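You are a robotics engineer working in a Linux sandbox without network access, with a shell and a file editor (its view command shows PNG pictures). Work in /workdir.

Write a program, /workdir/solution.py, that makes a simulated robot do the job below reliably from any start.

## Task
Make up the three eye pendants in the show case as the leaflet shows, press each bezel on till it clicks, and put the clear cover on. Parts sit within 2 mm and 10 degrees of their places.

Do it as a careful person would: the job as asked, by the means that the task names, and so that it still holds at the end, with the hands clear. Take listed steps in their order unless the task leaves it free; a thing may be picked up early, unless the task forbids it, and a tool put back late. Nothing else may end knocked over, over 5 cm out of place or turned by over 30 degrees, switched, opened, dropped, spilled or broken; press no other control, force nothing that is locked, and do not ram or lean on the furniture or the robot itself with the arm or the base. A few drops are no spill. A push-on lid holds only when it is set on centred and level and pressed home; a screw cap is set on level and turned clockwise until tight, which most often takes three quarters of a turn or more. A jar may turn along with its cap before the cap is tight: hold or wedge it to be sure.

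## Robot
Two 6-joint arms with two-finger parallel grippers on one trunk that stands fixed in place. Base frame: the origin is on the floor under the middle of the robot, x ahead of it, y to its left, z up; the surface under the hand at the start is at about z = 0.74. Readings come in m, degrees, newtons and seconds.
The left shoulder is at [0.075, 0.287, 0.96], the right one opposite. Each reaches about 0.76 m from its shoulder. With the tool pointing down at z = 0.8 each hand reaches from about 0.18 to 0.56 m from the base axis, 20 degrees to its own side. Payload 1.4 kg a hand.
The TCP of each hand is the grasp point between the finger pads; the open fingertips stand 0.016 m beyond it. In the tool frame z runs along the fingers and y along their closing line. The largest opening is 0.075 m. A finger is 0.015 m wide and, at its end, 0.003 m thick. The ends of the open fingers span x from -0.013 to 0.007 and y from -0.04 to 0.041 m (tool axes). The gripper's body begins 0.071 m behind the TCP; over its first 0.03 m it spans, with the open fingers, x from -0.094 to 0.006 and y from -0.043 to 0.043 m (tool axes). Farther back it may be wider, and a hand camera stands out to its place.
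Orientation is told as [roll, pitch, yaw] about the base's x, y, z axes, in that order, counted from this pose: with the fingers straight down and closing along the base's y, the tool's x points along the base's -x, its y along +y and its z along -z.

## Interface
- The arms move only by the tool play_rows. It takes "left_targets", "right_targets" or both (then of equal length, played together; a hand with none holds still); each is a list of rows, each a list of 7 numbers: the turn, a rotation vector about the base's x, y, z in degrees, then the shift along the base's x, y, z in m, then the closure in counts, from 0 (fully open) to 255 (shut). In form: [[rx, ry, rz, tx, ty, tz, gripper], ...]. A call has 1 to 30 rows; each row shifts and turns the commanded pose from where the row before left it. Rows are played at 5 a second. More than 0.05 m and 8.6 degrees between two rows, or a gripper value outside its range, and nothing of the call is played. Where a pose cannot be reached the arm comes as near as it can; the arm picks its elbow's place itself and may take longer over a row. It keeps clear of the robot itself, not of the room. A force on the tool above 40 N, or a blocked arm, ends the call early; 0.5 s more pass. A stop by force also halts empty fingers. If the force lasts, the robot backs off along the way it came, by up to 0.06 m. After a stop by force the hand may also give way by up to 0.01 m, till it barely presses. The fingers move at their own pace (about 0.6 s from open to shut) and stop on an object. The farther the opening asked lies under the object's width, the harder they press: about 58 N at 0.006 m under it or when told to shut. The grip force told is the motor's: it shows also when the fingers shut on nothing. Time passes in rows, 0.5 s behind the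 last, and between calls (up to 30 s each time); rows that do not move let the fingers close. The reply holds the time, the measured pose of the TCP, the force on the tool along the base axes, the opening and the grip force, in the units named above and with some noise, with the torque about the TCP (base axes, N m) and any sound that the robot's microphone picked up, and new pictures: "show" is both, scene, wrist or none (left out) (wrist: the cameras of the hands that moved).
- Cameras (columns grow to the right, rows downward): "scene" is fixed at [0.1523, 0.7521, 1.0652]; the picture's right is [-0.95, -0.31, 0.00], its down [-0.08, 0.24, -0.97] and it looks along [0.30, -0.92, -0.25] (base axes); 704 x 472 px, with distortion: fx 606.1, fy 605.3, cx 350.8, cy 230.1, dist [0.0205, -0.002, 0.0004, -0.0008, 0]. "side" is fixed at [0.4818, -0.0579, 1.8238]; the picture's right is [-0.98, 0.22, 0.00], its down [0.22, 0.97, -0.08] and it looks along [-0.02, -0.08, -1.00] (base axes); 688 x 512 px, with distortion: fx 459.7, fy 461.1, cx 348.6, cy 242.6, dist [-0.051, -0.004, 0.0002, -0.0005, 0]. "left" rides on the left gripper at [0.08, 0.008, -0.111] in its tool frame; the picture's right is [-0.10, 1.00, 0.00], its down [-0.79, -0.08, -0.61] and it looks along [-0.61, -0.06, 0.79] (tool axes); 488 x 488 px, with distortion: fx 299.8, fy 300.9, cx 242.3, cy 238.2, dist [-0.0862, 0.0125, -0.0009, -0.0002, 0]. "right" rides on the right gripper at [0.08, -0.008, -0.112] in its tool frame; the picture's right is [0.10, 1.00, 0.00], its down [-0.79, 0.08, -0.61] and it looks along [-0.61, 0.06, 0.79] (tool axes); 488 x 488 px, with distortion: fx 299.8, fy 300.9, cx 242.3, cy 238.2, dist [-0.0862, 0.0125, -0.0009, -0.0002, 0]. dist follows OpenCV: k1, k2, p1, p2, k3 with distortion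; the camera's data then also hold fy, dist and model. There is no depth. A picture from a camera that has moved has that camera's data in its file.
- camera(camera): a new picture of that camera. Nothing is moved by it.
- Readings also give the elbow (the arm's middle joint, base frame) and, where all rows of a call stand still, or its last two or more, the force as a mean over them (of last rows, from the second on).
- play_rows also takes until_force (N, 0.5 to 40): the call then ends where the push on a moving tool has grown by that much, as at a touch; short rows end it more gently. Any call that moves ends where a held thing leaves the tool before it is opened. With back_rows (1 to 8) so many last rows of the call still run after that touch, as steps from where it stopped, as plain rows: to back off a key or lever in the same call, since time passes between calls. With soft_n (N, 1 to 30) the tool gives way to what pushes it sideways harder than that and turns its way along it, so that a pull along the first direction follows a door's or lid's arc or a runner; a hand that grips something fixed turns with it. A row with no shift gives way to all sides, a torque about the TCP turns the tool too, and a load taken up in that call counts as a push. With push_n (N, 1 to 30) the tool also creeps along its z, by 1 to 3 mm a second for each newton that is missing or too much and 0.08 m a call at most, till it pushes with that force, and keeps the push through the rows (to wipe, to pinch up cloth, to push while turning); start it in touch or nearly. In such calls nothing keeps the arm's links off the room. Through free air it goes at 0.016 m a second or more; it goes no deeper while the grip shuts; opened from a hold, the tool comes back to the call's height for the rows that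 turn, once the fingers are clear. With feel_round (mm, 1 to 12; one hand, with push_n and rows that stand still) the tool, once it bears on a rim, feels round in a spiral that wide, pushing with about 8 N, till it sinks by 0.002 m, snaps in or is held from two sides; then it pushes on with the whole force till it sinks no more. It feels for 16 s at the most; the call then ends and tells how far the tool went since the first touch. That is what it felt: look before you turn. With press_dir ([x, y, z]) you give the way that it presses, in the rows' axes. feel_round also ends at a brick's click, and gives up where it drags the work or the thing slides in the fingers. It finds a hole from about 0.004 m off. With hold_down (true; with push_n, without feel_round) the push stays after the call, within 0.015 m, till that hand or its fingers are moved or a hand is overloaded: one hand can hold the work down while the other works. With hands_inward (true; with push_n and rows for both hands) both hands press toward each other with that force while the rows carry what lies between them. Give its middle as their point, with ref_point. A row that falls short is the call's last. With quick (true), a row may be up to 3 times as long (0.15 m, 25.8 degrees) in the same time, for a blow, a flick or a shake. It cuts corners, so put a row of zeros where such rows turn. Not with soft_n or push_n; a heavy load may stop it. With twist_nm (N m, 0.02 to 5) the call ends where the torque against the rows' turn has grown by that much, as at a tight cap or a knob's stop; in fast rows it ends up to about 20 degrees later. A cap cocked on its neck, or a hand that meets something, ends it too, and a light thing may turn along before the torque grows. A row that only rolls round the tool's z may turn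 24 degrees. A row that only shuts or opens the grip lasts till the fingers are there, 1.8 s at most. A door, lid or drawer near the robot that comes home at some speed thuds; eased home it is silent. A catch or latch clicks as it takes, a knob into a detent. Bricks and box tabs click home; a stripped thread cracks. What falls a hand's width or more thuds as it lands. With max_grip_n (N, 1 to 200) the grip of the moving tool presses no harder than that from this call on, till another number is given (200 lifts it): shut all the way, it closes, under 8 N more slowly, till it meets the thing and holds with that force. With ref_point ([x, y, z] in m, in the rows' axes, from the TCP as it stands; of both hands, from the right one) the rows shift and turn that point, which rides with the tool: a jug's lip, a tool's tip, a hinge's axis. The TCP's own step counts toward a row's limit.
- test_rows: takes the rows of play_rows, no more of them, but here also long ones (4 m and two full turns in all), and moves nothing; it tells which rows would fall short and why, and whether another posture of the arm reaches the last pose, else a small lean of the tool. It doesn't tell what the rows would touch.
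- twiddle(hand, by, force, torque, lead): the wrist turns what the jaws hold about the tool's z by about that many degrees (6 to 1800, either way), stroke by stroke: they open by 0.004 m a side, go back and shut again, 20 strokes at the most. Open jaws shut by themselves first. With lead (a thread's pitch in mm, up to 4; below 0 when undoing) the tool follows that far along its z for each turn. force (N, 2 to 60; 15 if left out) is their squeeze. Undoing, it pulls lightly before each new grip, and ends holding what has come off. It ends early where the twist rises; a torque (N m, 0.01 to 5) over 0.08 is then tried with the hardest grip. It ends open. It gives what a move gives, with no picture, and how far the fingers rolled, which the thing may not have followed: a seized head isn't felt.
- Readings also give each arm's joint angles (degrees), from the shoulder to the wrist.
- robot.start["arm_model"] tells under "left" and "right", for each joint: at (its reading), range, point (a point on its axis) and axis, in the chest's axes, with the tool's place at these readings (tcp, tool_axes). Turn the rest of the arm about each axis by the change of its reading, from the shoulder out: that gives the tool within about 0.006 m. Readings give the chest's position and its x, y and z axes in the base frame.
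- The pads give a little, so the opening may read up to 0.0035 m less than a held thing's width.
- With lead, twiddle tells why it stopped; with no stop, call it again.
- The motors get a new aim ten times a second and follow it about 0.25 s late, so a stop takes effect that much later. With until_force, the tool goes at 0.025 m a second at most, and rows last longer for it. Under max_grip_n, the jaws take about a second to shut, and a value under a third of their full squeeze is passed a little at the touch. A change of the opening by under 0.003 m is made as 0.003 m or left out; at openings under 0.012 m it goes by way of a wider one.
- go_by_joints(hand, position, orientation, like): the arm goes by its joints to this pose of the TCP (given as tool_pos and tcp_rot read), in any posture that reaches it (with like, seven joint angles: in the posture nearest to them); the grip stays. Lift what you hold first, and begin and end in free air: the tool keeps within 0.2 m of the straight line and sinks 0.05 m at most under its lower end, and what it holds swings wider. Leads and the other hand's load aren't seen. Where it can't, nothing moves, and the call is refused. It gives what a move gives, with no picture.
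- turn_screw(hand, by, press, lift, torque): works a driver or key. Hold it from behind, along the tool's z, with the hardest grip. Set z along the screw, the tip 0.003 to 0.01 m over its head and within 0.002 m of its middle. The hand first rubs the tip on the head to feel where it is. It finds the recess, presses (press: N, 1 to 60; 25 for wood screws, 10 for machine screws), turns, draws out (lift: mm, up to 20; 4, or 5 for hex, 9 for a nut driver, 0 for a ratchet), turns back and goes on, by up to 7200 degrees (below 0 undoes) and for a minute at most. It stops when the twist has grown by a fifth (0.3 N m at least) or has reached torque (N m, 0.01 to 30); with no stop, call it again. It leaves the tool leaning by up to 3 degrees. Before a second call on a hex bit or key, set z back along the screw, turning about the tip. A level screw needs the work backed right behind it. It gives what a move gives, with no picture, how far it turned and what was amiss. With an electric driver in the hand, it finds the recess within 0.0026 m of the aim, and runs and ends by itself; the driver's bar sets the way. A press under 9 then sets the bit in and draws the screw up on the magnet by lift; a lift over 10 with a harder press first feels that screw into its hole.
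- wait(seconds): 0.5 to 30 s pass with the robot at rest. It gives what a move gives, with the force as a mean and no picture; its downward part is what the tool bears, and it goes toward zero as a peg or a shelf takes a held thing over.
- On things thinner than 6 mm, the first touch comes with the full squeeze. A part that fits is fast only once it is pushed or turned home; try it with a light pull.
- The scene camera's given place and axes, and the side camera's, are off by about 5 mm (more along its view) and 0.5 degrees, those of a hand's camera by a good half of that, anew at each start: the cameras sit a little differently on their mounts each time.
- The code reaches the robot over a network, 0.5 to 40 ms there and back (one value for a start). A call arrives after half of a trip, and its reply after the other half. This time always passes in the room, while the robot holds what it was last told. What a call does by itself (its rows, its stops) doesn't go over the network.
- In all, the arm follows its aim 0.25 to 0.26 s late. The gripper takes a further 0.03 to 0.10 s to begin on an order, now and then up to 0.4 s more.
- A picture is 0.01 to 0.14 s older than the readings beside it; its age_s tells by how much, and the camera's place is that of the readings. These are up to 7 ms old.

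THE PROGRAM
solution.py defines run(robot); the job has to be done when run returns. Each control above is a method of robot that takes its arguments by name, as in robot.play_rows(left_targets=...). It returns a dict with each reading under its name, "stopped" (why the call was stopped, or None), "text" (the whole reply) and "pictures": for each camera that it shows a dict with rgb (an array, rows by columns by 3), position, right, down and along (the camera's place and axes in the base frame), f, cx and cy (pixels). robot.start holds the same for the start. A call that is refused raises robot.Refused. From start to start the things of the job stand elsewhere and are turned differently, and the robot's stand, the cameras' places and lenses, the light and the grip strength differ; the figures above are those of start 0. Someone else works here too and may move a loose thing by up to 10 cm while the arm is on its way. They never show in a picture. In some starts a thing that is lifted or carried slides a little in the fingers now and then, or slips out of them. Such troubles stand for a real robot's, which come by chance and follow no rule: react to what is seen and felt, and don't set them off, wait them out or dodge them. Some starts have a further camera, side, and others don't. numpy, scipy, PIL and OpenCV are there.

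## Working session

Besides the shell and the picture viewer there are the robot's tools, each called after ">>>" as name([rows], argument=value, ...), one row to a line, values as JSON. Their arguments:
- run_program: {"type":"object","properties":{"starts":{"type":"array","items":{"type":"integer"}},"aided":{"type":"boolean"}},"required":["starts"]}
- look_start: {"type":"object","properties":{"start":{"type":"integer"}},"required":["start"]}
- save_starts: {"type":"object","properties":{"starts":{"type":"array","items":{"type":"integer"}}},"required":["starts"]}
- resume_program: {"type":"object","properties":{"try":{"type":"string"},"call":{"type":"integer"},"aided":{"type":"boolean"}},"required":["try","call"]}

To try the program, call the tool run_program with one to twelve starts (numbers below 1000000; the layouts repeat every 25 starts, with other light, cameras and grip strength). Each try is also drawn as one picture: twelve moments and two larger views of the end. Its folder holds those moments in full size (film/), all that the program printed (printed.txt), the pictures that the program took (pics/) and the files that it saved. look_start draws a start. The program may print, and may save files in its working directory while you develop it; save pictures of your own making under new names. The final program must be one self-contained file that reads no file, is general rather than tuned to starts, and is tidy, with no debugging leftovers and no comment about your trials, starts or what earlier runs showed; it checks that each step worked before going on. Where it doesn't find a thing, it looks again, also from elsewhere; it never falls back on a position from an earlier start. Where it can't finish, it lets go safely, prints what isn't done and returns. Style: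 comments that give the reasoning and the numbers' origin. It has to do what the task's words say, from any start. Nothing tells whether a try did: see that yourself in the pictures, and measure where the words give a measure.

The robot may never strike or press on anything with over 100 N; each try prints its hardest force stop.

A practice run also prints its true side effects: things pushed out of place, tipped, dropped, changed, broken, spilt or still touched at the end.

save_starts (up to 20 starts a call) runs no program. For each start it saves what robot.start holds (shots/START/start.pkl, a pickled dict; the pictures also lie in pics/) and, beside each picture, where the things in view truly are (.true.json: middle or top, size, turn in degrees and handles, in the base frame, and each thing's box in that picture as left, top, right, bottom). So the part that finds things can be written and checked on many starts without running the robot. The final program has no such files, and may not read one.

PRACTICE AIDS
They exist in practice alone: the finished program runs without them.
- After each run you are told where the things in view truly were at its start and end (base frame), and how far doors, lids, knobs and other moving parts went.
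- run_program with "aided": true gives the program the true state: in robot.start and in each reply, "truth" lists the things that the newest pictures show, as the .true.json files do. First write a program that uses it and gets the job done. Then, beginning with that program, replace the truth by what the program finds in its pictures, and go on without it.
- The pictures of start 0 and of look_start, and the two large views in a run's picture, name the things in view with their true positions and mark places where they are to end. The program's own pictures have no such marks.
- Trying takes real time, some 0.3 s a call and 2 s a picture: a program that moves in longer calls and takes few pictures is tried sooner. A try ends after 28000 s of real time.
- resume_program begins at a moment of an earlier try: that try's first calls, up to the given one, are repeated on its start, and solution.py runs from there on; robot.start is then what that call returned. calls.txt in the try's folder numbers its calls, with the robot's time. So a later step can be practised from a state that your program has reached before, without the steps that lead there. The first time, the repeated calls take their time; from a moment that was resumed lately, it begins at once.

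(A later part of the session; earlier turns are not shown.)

View /workdir/tmp/s.png

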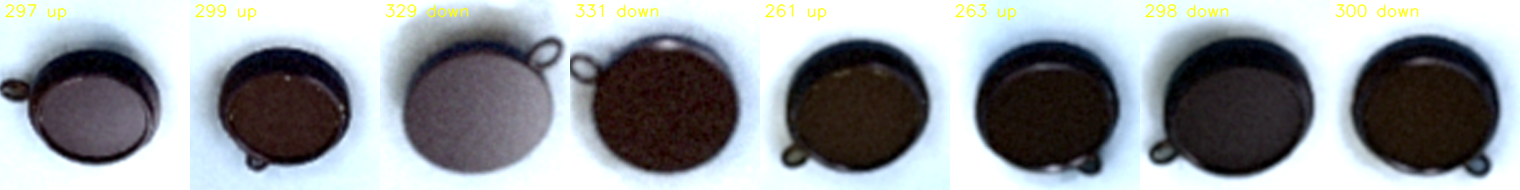

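```bash
cd /workdir && ls && wc -l src/*.py && diff -r src tmp/src_044 | head -200
```

```text
an1.py
an2.py
an3.py
an4.py
an5.py
an7.py
build.py
casebundle.py
casefit.py
casetool.py
data.py
dev.py
dev_log.py
e1.py
e10.py
e11.py
e12.py
e13.py
e14.py
e15.py
e16.py
e2.py
e20.py
e3.py
e4.py
e5.py
e6.py
e7.py
e8.py
e9.py
ed.py
explib.py
kin.py
lay.py
lay2.py
lint.py
mock.py
o.sh
pics
pm.py
pv.py
reach.py
res.py
resume.py
runs
s.sh
sheet.py
shots
snap.py
solution.py
src
start0
t1.py
t10.py
t11.py
t12.py
t13.py
t14.py
t15.py
t16.py
t17.py
t18.py
t19.py
t2.py
t20.py
t21.py
t22.py
t23.py
t24.py
t25.py
t26.py
t27.py
t28.py
t29.py
t3.py
t30.py
t31.py
t32.py
t33.py
t34.py
t35.py
t36.py
t37.py
t38.py
t39.py
t4.py
t40.py
t41.py
t42.py
t43.py
t44.py
t45.py
t46.py
t47.py
t48.py
t49.py
t5.py
t50.py
t51.py
t52.py
t53.py
t54.py
t55.py
t56.py
t57.py
t58.py
t59.py
t6.py
t60.py
t61.py
t62.py
t63.py
t64.py
t65.py
t66.py
t67.py
t68.py
t69.py
t7.py
t70.py
t71.py
t72.py
t73.py
t74.py
t75.py
t76.py
t77.py
t78.py
t79.py
t8.py
t80.py
t81.py
t82.py
t83.py
t84.py
t85.py
t86.py
t87.py
t88.py
t89.py
t9.py
t90.py
t91.py
t92.py
t93.py
t94.py
t95.py
t96.sh
t97.py
t98.py
t99.py
tmp
tr.py
vis.py
why.py
   132 src/a_base.py
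   196 src/b_arm.py
   313 src/c_view.py
    94 src/d_case.py
   443 src/e_parts.py
   287 src/f_plan.py
   700 src/g_job.py
  2165 total
diff -r src/e_parts.py tmp/src_044/e_parts.py
50,51d49
<         self.tumbled = False        # it may have fallen, and has not been looked at from the side since
<         self.overturned = False     # it lies upside down; its frame is then on the table all the same
61,64d58
<     def lying(self, circles):
<         """A profile as the part lies now."""
<         return circles * (1, -1) + (0, self.height) if self.overturned else circles
< 
73,74c67
<         body, hole = self.lying(BODY[self.kind]), self.lying(HOLE)
<         lines = [(body[body[:, 1] > 4.5 * MM] if silver else body, ROUND, 1, self.off)]
---
>         lines = [(BODY[self.kind][int(silver):], ROUND, 1, self.off)]
76,77c69,70
<             lines.append((hole[:1] if silver and not self.overturned else hole, ROUND[::2], -1, -self.off))
<         if self.kind == "back" and silver and not self.overturned:      # lest the collar's edge pass for the outline
---
>             lines.append((HOLE[:1] if silver else HOLE, ROUND[::2], -1, -self.off))
>         if self.kind == "back" and silver:      # lest the collar's near edge be taken for the outline
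79c72
<         if self.kind == "eye" and not self.overturned:
---
>         if self.kind == "eye":
95c88
<         points, lines = outline(self.lying(LUG_WIRE), np.linspace(-15, 195, 16) * DEG, eye - LUG, 1)
---
>         points, lines = outline(LUG_WIRE, np.linspace(-15, 195, 16) * DEG, eye - LUG, 1)
99c92
<                         for radius, height in self.lying(BODY["back"]) if height > MM], axis=0)
---
>                         for radius, height in BODY["back"][1:]], axis=0)
diff -r src/f_plan.py tmp/src_044/f_plan.py
4,5d3
< # Leaning this far back, the fingers' roots are level with their tips.
< BACKWARD = -35 * DEG
120c118
<     def costs(self, arm, points, opening, leans=LEANS):
---
>     def costs(self, arm, points, opening):
122c120
<         yaws, leans = np.meshgrid(YAWS, leans, indexing="ij")
---
>         yaws, leans = np.meshgrid(YAWS, LEANS, indexing="ij")
170,174d167
<     def taken(self, footprint):
<         """For each spot and heading, how many points of this footprint are not over bare table."""
<         rows, columns = np.moveaxis(self.cells(SPOTS[:, None, None] + footprint @ turn(Z, YAWS).mT), -1, 0)
<         return np.where(SPOTS[:, 1:2] > self.arms[1].lane[0] + 0.1, (self.heights[rows, columns] > 0).sum(-1), np.inf)
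< 
177,178c170,173
<         return self.taken(square(0.1, 0.01) * (*(COVER_HALF + 0.012) / 0.1, 0) if part.kind == "cover"
<                           else np.vstack([level(ROUND) * radius for radius in (0.008, 0.018, 0.028, 0.038)])) == 0
---
>         footprint = (square(0.1, 0.01) * (*(COVER_HALF + 0.012) / 0.1, 0) if part.kind == "cover"
>                      else np.vstack([level(ROUND) * radius for radius in (0.008, 0.018, 0.028, 0.038)]))
>         rows, columns = np.moveaxis(self.cells(SPOTS[:, None, None] + footprint @ turn(Z, YAWS).mT), -1, 0)
>         return ~self.heights[rows, columns].any(-1) & (SPOTS[:, 1:2] > self.arms[1].lane[0] + 0.1)
242,252d236
< 
<     def runway(self, arm, part):
<         """The best (yaw, spot) to roll a held part over its edge. The hand hangs low over the table beyond it."""
<         self.draw(part)
<         costs = (self.costs(arm, SPOTS + part.radius * Z, part.opening, [BACKWARD])[..., 0]
<                  + self.taken(square(0.1, 0.01) * (1, 0.55, 0) + 0.07 * X))
<         if not np.isfinite(costs.min()):
<             raise Trouble(f"there is no room to turn the {part.name} over")
<         spot, yaw = np.unravel_index(costs.argmin(), costs.shape)
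<         dbg("   runway", costs.min(), SPOTS[spot], YAWS[yaw] / DEG)  #DBG
<         return YAWS[yaw], SPOTS[spot]
diff -r src/g_job.py tmp/src_044/g_job.py
332,351d331
<     def turn_over(self, part):
<         """Stand the held part on its edge, and roll it on over that edge between loosened jaws."""
<         arm = self.arm
<         yaw, spot = self.planner.runway(arm, part)
<         self.trying = arm, spot, yaw, BACKWARD
<         self.carry_to(part, grip_pose(yaw, BACKWARD, spot + (part.radius + 0.02) * Z))
<         arm.land(0.02)
<         arm.grip(0, 2)
<         start = self.rig.tool(arm)
<         dbg("   on edge", (arm.tip_height() - TABLE) * 1e3, arm.opening * 1e3)  #DBG
<         # 5 N keep the edge from sliding. Half a radius takes the part past where it would fall back.
<         for force in range(2, 8):
<             arm.push(force * level(yaw) - 5 * Z, rows=2)
<             dbg("   rolls", force, turn(Z, -yaw) @ self.miss(start, TIP) * 1e3, arm.opening * 1e3)  #DBG
<             if self.miss(start, TIP) @ level(yaw) > 0.8 * part.radius:
<                 break
<         arm.push(0 * Z)
<         self.let_go(part)
<         part.pose, part.perched = frame(origin=spot + part.radius * level(yaw)), False
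< 
```

```bash
cd /workdir && cat src/g_job.py
```

```text
# ---------------------------------------------------------------- the job

# The leaflet: with the rings' gaps away from the reader, from left to right.
LEAFLET = {"back": ("gold", "silver", "black"), "eye": ("green", "blue", "orange"),
           "bezel": ("gold", "silver", "black")}
# Height of a held part's underside when it, or the fingers beside it, come to rest over its place.
LANDING = {"back": RING_TOP, "eye": 34.5 * MM, "bezel": 33 * MM, "cover": PAD_TOP}
# How far off a part may land: about half of what its seat's rim still guides in once it is let go.
LEEWAY = {"back": 1.3 * MM, "eye": 1.0 * MM, "bezel": 1.8 * MM, "cover": 1.5 * MM}
# Postures (bearing, reach, height, lean, swing) from which one hand camera sees its half of the table.
# The last two look sideways along the table's near edge.
SWEEP = [(2, 0.30, 0.97, 0, 0), (2, 0.46, 0.96, 12, 0), (2, 0.54, 0.94, 28, 0), (26, 0.54, 0.94, 28, 0),
         (30, 0.46, 0.96, 12, 0), (34, 0.31, 0.97, -8, 0), (20, 0.28, 0.94, 0, 70), (20, 0.28, 0.94, 0, -100)]
# Places to look at for a thing that is missing; a picture takes in some 0.15 m round each.
LOOKOUTS = np.array([(x, y, TABLE) for x in (0.3, 0.45, 0.6) for y in np.arange(-0.5, 0.5, 0.16)])


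def lifted(pose, height):
    return frame(origin=height * Z) @ pose


class Job:
    def __init__(self, robot):
        self.robot = robot
        self.arms = [Arm(robot, name) for name in ("left", "right")]
        self.rig = Rig(robot, self.arms)
        self.parts = [Part(kind, colour, seat) for kind, colours in LEAFLET.items()
                      for colour, seat in zip(colours, SEATS)] + [Part("cover", "gold")]
        self.planner = Planner(self.rig, self.arms, self.parts)
        self.arm = self.arms[0]     # the arm at work; the other is parked
        self.in_hand = None         # the part in its jaws
        self.held = None            # that part's pose in the tool's frame
        self.trying = None          # (arm, point, yaw, lean) of the grip under way
        self.searches = 0           # each one takes other viewpoints
        self.case_known = False
        self.snaps = 0              # how many had been heard when the last part was picked up
        self.slack = 0.04           # how far the case may still be moved; it has to stay within 5 cm

    # -------- looking

    def use(self, arm):
        if self.arm is not arm:
            self.arm.park()
        self.arm = arm

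    def look(self):
        view = View(self.rig, self.arm, self.robot.camera(camera=self.arm.name)["pictures"][self.arm.name])
        dbg(rig=self.rig.state.copy(), contents=list(self.rig.contents))  #DBG
        self.planner.see(view)
        return view

    def look_at(self, point, **options):
        self.arm.travel(view_posture(self.rig, self.arm, point, **options))
        return self.look()

    def nearest_arm(self, point):
        """The arm for a look at this point; the busy one, unless the other is much nearer."""
        return min(self.arms, key=lambda arm: max(0.45, norm((point - SHOULDER * [1, arm.side, 1])[:2]))
                   - 0.03 * (arm is self.arm))

    def sweep(self):
        """Pictures of the whole table, each time from somewhere else."""
        turn_by, views = (0, 14, 7)[self.searches % 3], []
        self.searches += 1
        for arm in sorted(self.arms, key=lambda arm: arm is not self.arm):
            self.use(arm)
            arm.grip(WIDEST)
            for bearing, reach, height, lean, swing in SWEEP:
                arm.travel(arm.posture((bearing + turn_by) * DEG, reach, height, lean * DEG, swing * DEG))
                views.append(self.look())
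        return views

    def find_case(self, views=None):
        for _ in range(3):
            found = spot_case(views or self.sweep())
            if found:
                self.rig.put_case(found[1].pose)
                learn_case(*found)
                self.case_known = True
                return
            views = None
        raise Lost("the show case is nowhere to be seen")

    def see_case(self, point=(0, 0, PAD_TOP), **options):
        """A close view of this point of the case, and the case's pose as that view has it."""
        for retry in range(4):
            if not self.case_known:
                self.find_case()
            place = carry(self.rig.case, point)
            view = self.look_at(place, **options)
            fit = follow_case(view)
            if fit and norm(carry(self.rig.case, point) - place) < 0.025:
                return view, view.pose @ fit.seen
            if not fit:
                self.case_known = bool(follow_case(self.look_at(place, clearance=0.17)))
                options["clearance"] = 0.1 + 0.02 * retry
        raise Trouble("the show case does not show clearly")

    def survey(self):
        """Learn the arms' errors from their fingertips and from the case, and find the parts."""
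        for arm in self.arms:
            arm.park()
        views = self.sweep()
        for arm in self.arms:
            find_fingertips(self.rig, arm, [view for view in views if view.arm is arm])
        self.find_case(views)
        for arm in (self.arm, *(arm for arm in self.arms if arm is not self.arm)):
            self.use(arm)
            # The first look is from high up, as the arm may be centimetres off till then.
            self.see_case(clearance=0.14)
            for swing in (-50 * DEG, 50 * DEG):
                self.see_case(swing=swing, lean=20 * DEG)
            self.see_case()
        # Where no wall shows, there is room at least as far as the right camera sees the table.
        clear, wall = max(wall_foot(view) for view in views if view.arm.side < 0)
        self.arms[1].lane[0] = (wall if clear > 0.3 else -0.6) + 0.012
        dbg(" wall", clear, wall)  #DBG
        # The first map was drawn with the errors still in it.
        self.planner.bare[:] = False
        for view in views:
            self.planner.see(view)
        self.identify(views)
        return True

    def identify(self, views):
        """Give each part its best sighting. One that falls on a better one of another part counts less."""
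        for part in self.parts:
            part.leads = [lead for view in views for lead in own_sightings(view, part)]
        found = [(score, part, pose) for part in self.parts for score, pose in part.leads]
        while found:
            score, part, part.pose = max(found, key=lambda entry: entry[0])
            dbg(" found", part.name, score, part.pose[:3, 3] * 1e3)  #DBG
            found = [(score * (0.6 if apart(pose, part.pose) < 0.025 else 1), other, pose)
                     for score, other, pose in found if other is not part]

    def locate(self, part):
        """Take a close look at a loose part. If it is not where it was, follow other leads and look round."""
        lookouts, refuted, last = None, [], self.rig.case if part.pose is None else part.pose
        for _ in range(3 * len(LOOKOUTS)):
            if part.pose is not None:
                refuted.append(part.pose)
                if self.look_closely(part):
                    return
                part.leads = [(score, pose) for score, pose in part.leads if apart(pose, refuted[-1]) > 0.025]
                continue
            # A place that a close look did not bear out needs a better sighting to get another.
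            score, pose = max(((score - 0.15 * sum(apart(pose, place) < 0.025 for place in refuted), pose)
                               for score, pose in part.leads), key=lambda lead: lead[0], default=(0, None))
            if score > 0.33:
                part.pose, part.perched = pose, False
                continue
            if lookouts is None:
                self.searches += 1
                lookouts = sorted((point for point in LOOKOUTS if point[1] > self.arms[1].lane[0] - 0.05),
                                  key=lambda point: -norm(point - last[:3, 3]))
            if not lookouts:
                break
            self.use(self.nearest_arm(lookouts[-1]))
            self.arm.grip(WIDEST)
            view = self.look_at(lookouts.pop(), swing=(35, -35, 0)[self.searches % 3] * DEG, clearance=0.12)
            part.leads += own_sightings(view, part)
        raise Lost(f"the {part.name} is nowhere to be seen")

    def look_closely(self, part):
        """True if the part is where it was thought to be. Else its pose is where it showed instead, or None."""
        place, in_case = part.grip_point, over_case(self.rig, part.pose)
        self.use(self.nearest_arm(place))
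        self.arm.grip(WIDEST)
        for swing in (0, 45 * DEG, -45 * DEG):
            view = self.look_at(place, swing=swing)
            seen = own_sightings(view, part)
            part.leads += seen
            if any(examine(view, part, pose) for _, pose in seen[:2]):
                self.planner.see(view, part)
                return norm((part.grip_point - place)[:2]) < 0.05
            if part.kind == "bezel" and in_case and follow_case(view):
                part.pose, part.perched = astray(view, part), True
                if part.pose is not None:
                    return True
        part.pose, part.perched = None, False
        return False

    # -------- handling

    def miss(self, goal, points, q=None):
        """How far these points of the tool are from where they are in the goal pose (base axes)."""
        return carry(self.rig.tool(self.arm, q), points) - carry(goal, points)

    def aim(self, goal, leeway, points=TIP[None], gap=9 * MM):
        """Stop where the shoulder joint alone will bring the tool down on the goal; gives the height left.

        Friction scatters the end of each move by 1 to 2 mm, so it is repeated till it comes out well:
        with the wrist alone where that will do, as each joint that moves adds to the scatter.
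        """
        arm = self.arm
        q = self.rig.joints(arm, goal)
        q[1] -= gap / arm.lever(q)
        arm.follow(np.linspace(arm.q, q, 5)[1:])
        how = "first"  #DBG
        for retry in range(7):
            height = self.miss(goal, points)[:, 2].mean()
            down = arm.q + np.eye(6)[1] * height / arm.lever(arm.q)
            off = self.miss(goal, points, down)
            dbg("    aim", retry, off[:, :2].ravel() * 1e3, height * 1e3, how)  #DBG
            if norm(off[:, :2], axis=1).max() < leeway * (1 + 0.1 * retry) or retry == 6:
                return height
            twist = twist_of(self.rig.tool(arm, down) @ inv(goal))[2]
            effect = jacobian(arm.side, down, points.mean(0))[2:, [1, 3, 4, 5]]
            shoulder, *wrist = np.linalg.lstsq(effect, -np.r_[twist, off.mean(0)], rcond=None)[0]
            if np.abs(wrist).max() < 1.2 * DEG and -4 * MM < height + shoulder * arm.lever(q) - gap < 7 * MM:
                # So small a turn would be lost in the friction, unless the joints take a run at it.
                near = arm.q + np.r_[0, 0, 0, wrist]
                arm.follow([near + share * np.array([0, 0, 0, -1.2, 1, 1]) * DEG for share in (1, 0.5, 0)], learn=0.35)
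                how = "wrist"  #DBG
            else:
                arm.follow([arm.raised(q, 0.012), arm.raised(q, 0.006), q], learn=0.35)
                how = "all"  #DBG

    def track(self, part, reach, landed=False):
        """Look again at a part below the hand, or between the fingers that have landed beside it."""
        view, pose = self.look(), part.pose if part.perched else upright(part.pose)
        above = self.arm.tip_height() - part.grip_point[2]
        if landed and abs(above) < 8 * MM:
            pose = along_sight(view, pose, pose[2, 3] + above, part.waist)
        fit = fit_part(view, part, pose, square(reach, 1.2 * MM), depth=10 * MM)
        dbg("   track", fit.share, fit.lug, (fit.pose - part.pose)[:3, 3] * 1e3, part=part.name, pose=fit.pose, stage="track")  #DBG
        if fit.share < (0.35 if part.perched else 0.5):
            raise Trouble(f"the {part.name} is not where it was")
        part.pose = fit.pose
        return view

    def straddle(self, part, yaw, lean):
        """Bring the open fingers down on either side of the part.

        Only a picture taken down there tells truly where the part is between them.
        """
        arm = self.arm
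        arm.grip(part.opening + wider(arm, part, yaw))
        arm.travel(self.rig.joints(arm, lifted(grip_pose(yaw, lean, part.grip_point), 0.04)))
        self.track(part, 0.02)
        for retry in range(4):
            if retry:
                arm.rise(0.018)
            gap = self.aim(grip_pose(yaw, lean, part.grip_point), 2 * MM, gap=14 * MM)
            if part.perched:
                arm.sink(gap + part.deeper)
            else:
                arm.land(gap)
            view = self.track(part, 0.009, not part.perched)
            if not part.perched and arm.tip_height() - part.grip_point[2] > 2.5 * MM:
                arm.land(7 * MM)        # a shoulder joint that sticks can pass for a touch
                view = self.track(part, 0.009, True)
            above = arm.tip_height() - part.grip_point[2]
            if not part.perched and abs(above) > 4.5 * MM and not retry:
                continue
            if not part.perched and abs(above) <= 4.5 * MM:
                # Fingertips and part stand on the same surface, which tells the part's distance.
                part.pose = along_sight(view, part.pose, part.pose[2, 3] + above, part.waist)
            off = turn(Z, -yaw) @ self.miss(grip_pose(yaw, lean, part.grip_point), TIP)
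            dbg("   straddle", off * 1e3, above * 1e3, (arm.tip_height() - TABLE) * 1e3, arm.force)  #DBG
            if above > (7 if part.perched else 4.5) * MM and retry:
                raise Trouble(f"a finger has landed on something beside the {part.name}")
            part.perched |= above < -4.5 * MM
            if (abs(off[0]) < (2.5 if part.kind == "eye" else 3.5) * MM and abs(off[1]) < 4 * MM
                    and -5 * MM - part.deeper < off[2] < (7 if retry else 4) * MM):
                return
        raise Trouble(f"the fingers do not come down round the {part.name}")

    def holds(self, part):
        """Whether the jaws are shut on this part. A tilted one may be caught short of its full width."""
        short = WIDTH[part.kind] - self.arm.opening
        return self.arm.closure == 255 and -1.5 * MM < short < (5.5 if part.perched else 1.5) * MM

    def pick(self, part, yaw, lean):
        arm, rig = self.arm, self.rig
        self.trying = arm, part.grip_point, yaw, lean
        self.straddle(part, yaw, lean)
        held = inv(rig.tool(arm)) @ part.pose
        if not part.perched:
            rig.touch(arm, TABLE + part.grip_height)
        arm.grip(0, 40 if part.kind == "cover" else 25)
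        dbg("   gripped", arm.opening * 1e3, arm.squeeze)  #DBG
        if not self.holds(part):
            if part.perched:        # too narrow: they slipped off its top; too wide: they met what it lies on
                part.deeper = np.clip(part.deeper + np.sign(WIDTH[part.kind] - arm.opening) * 3 * MM, -4 * MM, 8 * MM)
< truncated lines 286-402 >
...t_in(self, part, yaw, lean):
        """Set the held part down right over its place, and let it drop the last few millimetres."""
        arm, cover = self.arm, part.kind == "cover"
        self.trying = arm, carry(self.rig.case, part.home[:3, 3]), yaw, lean
        goal = self.hover(lambda case: self.seat_pose(part, yaw, lean, case), 0.04 if cover else 0.035, part)
        points = carry(self.held, np.outer([-1, 1], X) * COVER_HALF[0] * cover)
        # The cover's rim has to get past the pad's top; the other parts come to rest.
        beyond, highest = (5 * MM, -2 * MM) if cover else (2 * MM, 3.5 * MM)
        for retry in range(4):
            if retry:
                arm.rise(0.016)
            gap = self.aim(goal, 0.7 * LEEWAY[part.kind], points, (14 if part.kind == "bezel" else 9) * MM)
            arm.sink(gap + beyond)
            if self.miss(goal, points)[:, 2].mean() > (-3 if cover else 1.5) * MM:
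                arm.sink(4 * MM)
            off = self.miss(goal, points)
            dbg("   landed", off.ravel()[:6 if cover else 3] * 1e3, arm.force)  #DBG
            if cover and off[:, 2].mean() < -MM:
                self.ease_down(lifted(goal, HOME["cover"] - LANDING["cover"]), points)
                off = self.miss(goal, points)
            centred = norm(off[:, :2], axis=1).max() < LEEWAY[part.kind] * (1 + 0.2 * retry)
            if off[:, 2].mean() < highest and (centred or cover):
                self.let_go(part)
                return
        raise Trouble(f"the {part.name} does not come down in its place")

    def ease_down(self, goal, points):
        """The last bit of the cover's way. The shoulder alone would swing it against the pad."""
        q = self.rig.joints(self.arm, goal)
        for retry in range(4):
            self.arm.follow([self.arm.raised(q, 4 * MM), self.arm.raised(q, 2 * MM), q], learn=0)
            off = self.miss(goal, points)
            dbg("   eased", off.ravel() * 1e3)  #DBG
            if norm(off[:, :2], axis=1).max() < (1.1 + 0.2 * retry) * MM:
                return
            q = self.arm.shifted(q, -0.5 * off.mean(0) * [1, 1, 0])

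    def rest_on(self, part, point, opening, own=0):
        """Rest the fingertips on this point (in the case's frame) of a part in the case."""
        arm, yaw, lean = self.planner.touch(part, carry(self.rig.case, point), opening, self.arm, own)
        self.use(arm)
        self.trying = arm, carry(self.rig.case, point), yaw, lean
        arm.grip(opening)
        goal = self.hover(lambda case: grip_pose(yaw, lean, carry(case, point) + 2 * MM * level(yaw)), 0.035)
        arm.sink(self.aim(goal, 1.3 * MM, gap=12 * MM) + 4 * MM)
        dbg("   rests", self.miss(goal, TIP) * 1e3, arm.force, arm.name, yaw / DEG, lean / DEG)  #DBG

    def nudge(self, part, off):
        """A part that has caught on its seat's rim is slid toward the middle till it drops in."""
        way = -off / norm(off)
        # On an eye the fingertips bear on the dome's far side, where they cannot slip off ahead.
        beside = (off - way * (7 * MM if part.kind == "eye" else 0)) @ self.rig.case[:3, :3]
        self.rest_on(part, carry(part.home, part.height * Z) + beside, 31 * MM if part.kind == "bezel" else 0)
        start = self.rig.tool(self.arm)
        for force in (1, 2, 3, 4):
            self.arm.push(force * way - 3 * Z, rows=2)
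            dbg("   drag", force, self.miss(start, TIP) @ way * 1e3)  #DBG
            if self.miss(start, TIP) @ way > norm(off) + 3 * MM:
                break
        self.arm.push(0 * Z)
        self.arm.rise(0.03)

    def take_back(self, part, off):
        """Lift a part that lies badly out of the case, and put it on the table to be gripped anew."""
        part.pose = frame(origin=off) @ self.rig.case @ part.home
        # The jaws close across the offset, where the part is level.
        own = (self.planner.grip_costs(part, heading(part.pose[:3, 0]))
               + (level(YAWS + np.pi / 2) @ off / MM)[:, None] ** 2)
        # Beside a back the fingertips come to rest on the brass ring, and so do not grip it. Beside a
        # bezel they stop half way up its wall.
        height, opening = {"back": (RING_TOP, 46 * MM), "bezel": (RING_TOP + 8 * MM, part.opening),
                           "cover": (HOME["cover"] + COVER_TOP, part.opening)}[part.kind]
        self.rest_on(part, (*(inv(self.rig.case) @ part.pose)[:2, 3], height), opening, own)
        self.arm.grip(0, 25)
        dbg("   took", self.arm.opening * 1e3)  #DBG
        # A back may be caught by its collar, which is 4 mm narrower.
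        short = WIDTH[part.kind] - self.arm.opening
        if not -2.5 * MM < short < (5.5 if part.kind == "back" else 1.1) * MM:
            # Without its bezel a pendant is narrower: then the bezel has to be looked for.
            self.mark(part, part.kind != "bezel" or short < 0)
            raise Trouble(f"the jaws do not get hold of the {part.name} in the case")
        self.in_hand, self.held = part, inv(self.rig.tool(self.arm)) @ part.pose
        self.mark(part, False)
        self.arm.rise(0.04)
        self.set_aside(part)

    def set_aside(self, part):
        """Put the held part down on the nearest free spot."""
        tool, part.perched = self.rig.tool(self.arm), True
        yaw = heading(tool[:3, 1]) - np.pi / 2
        lean = np.arctan2(tool[:3, 2] @ level(yaw), -tool[2, 2])
        self.put_down(part, *self.planner.refuge(self.arm, part, lean, heading((tool @ self.held)[:3, 0]) - yaw))

    def draw_nearer(self, part):
        arm, goal, pull = self.planner.stretch(part)
        self.use(arm)
        arm.grip(0, 25)
        before = part.pose
        arm.travel(self.rig.joints(arm, lifted(goal, 0.035)))
        self.track(part, 0.02)
        goal = frame(origin=(part.pose - before)[:3, 3]) @ goal
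        arm.land(self.aim(goal, 3 * MM, gap=16 * MM))
        dbg("   hooked", self.miss(goal, TIP) * 1e3, arm.force)  #DBG
        part.pose = frame(origin=0.8 * pull) @ part.pose
        # With under 2 N the fingers ride up over an eye's dome.
        arm.drag(pull, (-2.5 if part.kind == "eye" else -1) * Z)

    def draw_case(self):
        """Draw the case nearer by its middle ring, if a seat is too far for a sure press. False if none is."""
        before, middle = self.rig.case, self.parts[1]
        way = max((min(((SHOULDER * [1, arm.side, 1] - seat) * [1, 1, 0] for arm in self.arms), key=norm)
                   for seat in carry(before, SEATS)), key=norm)
        # Up to 0.61 m from its shoulder a hand has to lean by 35 degrees at the most.
        pull, way = min(norm(way) - 0.61, self.slack), way / norm(way)
        if pull < 0.012:
            return False
        # The fingertips stand inside the ring, if possible clear of its gap as for the back itself.
        self.rest_on(middle, SEATS[1] + 6 * MM * way @ before[:3, :3], 24 * MM,
                     np.minimum(self.planner.grip_costs(middle, heading(before[:3, 0])), 10))
        self.slack -= pull
        self.rig.put_case(frame(origin=pull * way) @ before)
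        # 3 N keep the fingertips from riding up over the ring, and then the case slides at some 6 N.
        # Play and friction take up the first 10 mm.
        self.arm.drag((pull + 10 * MM) * way, 6 * way - 3 * Z)
        self.arm.grip(WIDEST)
        self.see_case()
        self.slack += min(pull - apart(self.rig.case, before), pull / 2)
        dbg("   drew", pull * 1e3, (self.rig.case - before)[:2, 3] * 1e3, twist_of(inv(before) @ self.rig.case)[2] / DEG)  #DBG
        return True

    # -------- the steps; each gives True once its aim is reached, and else is called again

    def step_toward(self, part, seat):
        """One move of a part that has just been looked at. True if it was let go over its seat."""
        move = self.planner.move(part, seat)
        dbg(heights=np.uint8(self.planner.heights * 1e3), at=part.pose)  #DBG
        if move is None:
            self.draw_nearer(part)
            return False
        arm, yaw, lean, end_yaw, spot = move
        dbg("  move", part.name, arm.name, yaw / DEG, lean / DEG, end_yaw / DEG, spot, "perched" * bool(part.perched))  #DBG
        self.use(arm)
        self.pick(part, yaw, lean)
        if spot is None:
            self.put_in(part, end_yaw, lean)
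        else:
            self.put_down(part, end_yaw, lean, spot)
        return spot is None

    def lay_flat(self, part):
        """An eye that lies on something may hide or pin another part, so it is set aside first."""
        self.locate(part)
        if part.perched:
            self.step_toward(part, None)
            return False
        return True

    def fit_in(self, part):
        if not part.seated:
            if not self.case_known:
                self.see_case()
            if not self.parts[1].seated and self.draw_case():
                return False
            try:
                self.locate(part)
            except Lost:
                if not part.misfit or part.kind == "eye":
                    raise
                # It was let go over its seat and shows nowhere else, so the jaws feel for it there.
                self.take_back(part, np.zeros(3))
                return False
            if part.misfit and part.kind in ("eye", "bezel") and not over_case(self.rig, part.pose):
                # The fault may lie with the part beneath, or have dislodged it.
                part.misfit = not self.fit_in(self.parts[self.parts.index(part) - len(SEATS)])
                return False
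            if not self.step_toward(part, self.rig.case @ frame(origin=(*part.home[:2, 3], LANDING[part.kind]))):
                return False
            self.mark(part, True)
        return self.press(part) if part.kind == "bezel" else self.settle(part)

    def mark(self, part, seated):
        part.seated, part.misfit, part.presses = seated, not seated, 0
        self.rig.contents = [carry(other.home, other.shape(2 * MM)) for other in self.parts if other.seated]

    def settle(self, part):
        """See that a part which was let go over its seat lies right. False if it has to be put in anew."""
        for retry in range(5):
            self.trying = None
            self.arm.grip(WIDEST)
            looks = [self.see_case(carry(part.home, part.height * Z), swing=swing * DEG, lean=10 * DEG)
                     for swing in np.array([-50, 50]) + (0, 20, -20)[retry % 3]]
            badness, off = off_home(part, looks)
            dbg("  check", part.name, badness, None if off is None else off * 1e3, stage="check", part=part.name)  #DBG
            if badness < 1 + 0.1 * retry:
                return True
            if retry == 0 and (off is None or norm(off) < 1.5 * MM):
                continue        # a doubtful case gets a look from other sides first
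            if off is None or retry == 4:
                break
            if part.kind == "cover" or part.kind != "eye" and (retry >= 2 or norm(off) < 1.5 * MM):
                self.take_back(part, off)
                return False
            self.nudge(part, off)
        self.mark(part, False)
        part.pose = self.rig.case @ part.home
        return False

    def clicked(self):
        return sum(arm.snaps for arm in self.arms) > self.snaps

    def press(self, part):
        """Press on a bezel on both sides of the eye, harder and harder, till it clicks. False if it doesn't.

        One that is caught on the back's collar would tip off, so it is looked at before each press.
        """
        if self.clicked() or not self.settle(part):
            return self.clicked()
        if part.presses == 2:
            self.take_back(part, np.zeros(3))
            return False
        # 31 mm puts the fingertips on the bezel's flat top, clear of the dome.
        self.rest_on(part, carry(part.home, part.height * Z), 31 * MM)
        part.presses += 1
        if part.presses == 2:
            self.planner.failures.append(self.trying)
        self.trying = None
        for force in range(4, 29, 3):
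            # A share away from the shoulder takes load off the wrist, whose motors are the softest.
            self.arm.push(force * ((0.3, 0.2)[part.presses - 1] * level(self.arm.q[0]) - Z), rows=2)
            if self.clicked():
                break
        dbg("   press", force, self.arm.force)  #DBG
        self.arm.push(0 * Z)
        self.arm.rise(0.03)
        return self.clicked()

    def recover(self):
        """After a trouble: put down what is still held, and get the hand clear."""
        arm, part = self.arm, self.in_hand
        if self.trying:
            self.planner.failures.append(self.trying)
        arm.push(0 * Z)
        if part and arm.opening > part.radius:
            self.set_aside(part)
        elif part:
            self.let_go(part)
            part.pose[2, 3], part.perched = TABLE, False
        else:
            if arm.closure == 255 and arm.opening > 5 * MM:
                arm.grip(arm.opening + 8 * MM)
            arm.rise(0.03)

    def persist(self, step, *part):
        """Repeat a step till it is done, clearing up after each trouble."""
        patience, trouble = 16, None
        while patience > 0:
            try:
                if trouble:
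                    self.recover()
                trouble = self.trying = None
                dbg(step.__name__, *[p.name for p in part])  #DBG
                if step(*part):
                    return
            except (Trouble, self.robot.Refused, ValueError) as latest:     # a fit may fail on a blank picture
                dbg("TROUBLE", str(latest)[:200])  #DBG
                print(f"Trying again, because {latest}.")
                trouble = latest
            patience -= 6 if isinstance(trouble, Lost) else 1
        raise Trouble(trouble or f"the {part[0].name} does not go into its place")

    def withdraw(self):
        """Leave the hands empty and clear of the work."""
        for step in (self.recover, self.recover, self.put_down_here, self.arm.park):
            try:
                if step == self.arm.park or self.in_hand:
                    step()
            except (Trouble, self.robot.Refused) as trouble:
                print(f"While clearing away, {trouble}.")

    def put_down_here(self):
        self.arm.land(self.arm.tip_height() - TABLE - self.in_hand.grip_height)
        self.let_go(self.in_hand)


def run(robot):
    job = Job(robot)
    undone = list(job.parts)
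    try:
        job.persist(job.survey)
        for part in job.parts:
            if part.kind == "eye":
                job.persist(job.lay_flat, part)
        while undone:
            job.persist(job.fit_in, undone[0])
            undone.pop(0)
        print("The three pendants are made up and the cover is on.")
    except Trouble as trouble:
        print(f"Stopped, because {trouble}. Not in place: {', '.join(part.name for part in undone)}.")
    job.withdraw()
```

```bash
cd /workdir && sed -n 284,404p src/g_job.py
```

```text
            if part.perched:        # too narrow: they slipped off its top; too wide: they met what it lies on
                part.deeper = np.clip(part.deeper + np.sign(WIDTH[part.kind] - arm.opening) * 3 * MM, -4 * MM, 8 * MM)
            raise Trouble(f"the jaws shut to {arm.opening / MM:.0f} mm, which is not the {part.name}")
        held[:3, 3] -= carry(held, part.waist * Z)[1] * Y       # the jaws centre it
        self.in_hand, self.held, part.leads = part, held, []
        self.snaps = sum(arm.snaps for arm in self.arms)
        arm.rise(0.04)
        if not part.perched:
            view, pose = self.look(), rig.tool(arm) @ held
            shifts = np.outer(np.arange(-2, 2.1, 0.5) * MM, pose[:3, :3].T @ level(yaw))
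            fit = fit_part(view, part, pose, shifts, half=(8 if part.kind == "cover" else 15) * DEG)
            if part.kind != "cover":
                fit.pose = across_sight(view, pose, fit.pose, part.waist)
            dbg("   in hand", fit.share, fit.lug, twist_of(inv(pose) @ fit.pose) * np.repeat([1 / DEG, 1e3], 3), arm.opening * 1e3, part=part.name, pose=fit.pose, stage="held")  #DBG
            if fit.share < 0.3:
                raise Trouble(f"the {part.name} does not lie level in the jaws")
            if fit.share > 0.5:
                self.held = inv(rig.tool(arm)) @ fit.pose
        if not self.holds(part):
            raise Trouble(f"the {part.name} has slipped")

    def holding_pose(self, yaw, lean, point):
        """The tool pose that has the held part's underside at this point."""
        axes = hand_axes(yaw, lean)
        return frame(axes, point - axes @ self.held[:3, 3])

    def carry_to(self, part, goal):
        """Travel there with the part in hand, or with empty fingers if it is None."""
        self.arm.travel(self.rig.joints(self.arm, goal), TABLE + 0.075 + (part.grip_height if part else 0))
        if part and not self.holds(part):
            raise Trouble(f"the {part.name} has slipped")

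    def let_go(self, part):
        part.pose, self.in_hand = upright(self.rig.tool(self.arm) @ self.held), None
        self.arm.grip(2 * part.radius + 10 * MM)
        try:
            self.arm.rise(0.03)
        except Trouble:     # a part that drops as the jaws open is reported as a stop
            self.arm.rise(0.03)

    def put_down(self, part, yaw, lean, spot):
        self.trying = self.arm, spot, yaw, lean
        goal = self.holding_pose(yaw, lean, spot)
        self.carry_to(part, lifted(goal, 0.03))
        self.arm.land(self.aim(goal, 5 * MM, gap=14 * MM))
        self.let_go(part)
        part.pose[2, 3], part.perched = TABLE, False

    def turn_over(self, part):
        """Stand the held part on its edge, and roll it on over that edge between loosened jaws."""
        arm = self.arm
        yaw, spot = self.planner.runway(arm, part)
        self.trying = arm, spot, yaw, BACKWARD
        self.carry_to(part, grip_pose(yaw, BACKWARD, spot + (part.radius + 0.02) * Z))
        arm.land(0.02)
        arm.grip(0, 2)
        start = self.rig.tool(arm)
        dbg("   on edge", (arm.tip_height() - TABLE) * 1e3, arm.opening * 1e3)  #DBG
        # 5 N keep the edge from sliding. Half a radius takes the part past where it would fall back.
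        for force in range(2, 8):
            arm.push(force * level(yaw) - 5 * Z, rows=2)
            dbg("   rolls", force, turn(Z, -yaw) @ self.miss(start, TIP) * 1e3, arm.opening * 1e3)  #DBG
            if self.miss(start, TIP) @ level(yaw) > 0.8 * part.radius:
                break
        arm.push(0 * Z)
        self.let_go(part)
        part.pose, part.perched = frame(origin=spot + part.radius * level(yaw)), False

    def seat_pose(self, part, yaw, lean, case):
        """The tool pose, of about this yaw, that has the held part over its place in the case."""
        point = carry(case, (*part.home[:2, 3], LANDING[part.kind]))
        if part.kind in ("back", "cover"):
            facing = heading((self.holding_pose(yaw, lean, point) @ self.held)[:3, 0])
            yaw += wrap(heading(case[:3, 0]) - facing, np.pi if part.kind == "cover" else 2 * np.pi)
        goal = self.holding_pose(yaw, lean, point)
        reached = self.rig.tool(self.arm, np.clip(self.rig.joints(self.arm, goal), LOWEST, HIGHEST))
        if norm((reached - goal)[:3, 3]) > MM:
            raise Trouble(f"the {part.name}'s place is out of reach with this grip")
        return goal

    def hover(self, goal_for, height, part=None):
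        """Go to this height over a goal in the case, and give the goal as a picture from there has it.

        goal_for gives the tool's pose for a pose of the case; part is the part in hand, if any.
        """
        for _ in range(3):
            goal = goal_for(self.rig.case)
            self.carry_to(part, lifted(goal, height))
            view = self.look()
            if part:
                self.see_held(view, part)
            self.rig.loosen_case(MM, 0.3 * DEG)
            fit = follow_case(view)
            if not fit:
                self.case_known = False
                raise Trouble("the case is not where it was")
            before, goal = goal, goal_for(view.pose @ fit.seen)
            if norm((goal - before)[:3, 3]) < 0.015:
                return goal
        raise Trouble("the case does not stay in one place")

    def see_held(self, view, part):
        """Allow for a held part that has slid a little, and mask it in the view."""
        tool, edges = self.rig.tool(self.arm), part.plain_edges
        pose = tool @ self.held
        # One picture cannot tell a slide straight down from one along the fingers; half way suits both.
        way = (tool[:3, 2] - Z) / 2 @ pose[:3, :3]
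        slid, _ = search(view, edges, [pose], np.outer(np.arange(0, 8.1, 0.5) * MM, way))
        fit = Fit(view, edges, slid, spread(DEG, 1e-3, 2 * MM, 2 * MM), (3, 2, 1.5))
        slide, beside = norm((slid - pose)[:3, 3]), norm((across_sight(view, slid, fit.pose, part.waist) - slid)[:3, 3])
        dbg("   still", fit.share, slide * 1e3, beside * 1e3, self.arm.opening * 1e3, part=part.name, pose=slid, stage="still")  #DBG
        if slide > 6 * MM or beside > 2.5 * MM or fit.share < 0.25:
            raise Trouble(f"the {part.name} has slid in the jaws")
        if slide > 1.7 * MM:
            self.held = inv(tool) @ slid
        shape = part.shape(9 * MM if part.kind == "back" else 0)
        view.hand |= view.covered([carry(inv(self.rig.mount(self.arm)) @ self.held, shape)], 2)

    def put_in(self, part, yaw, lean):
        """Set the held part down right over its place, and let it drop the last few millimetres."""
        arm, cover = self.arm, part.kind == "cover"
```

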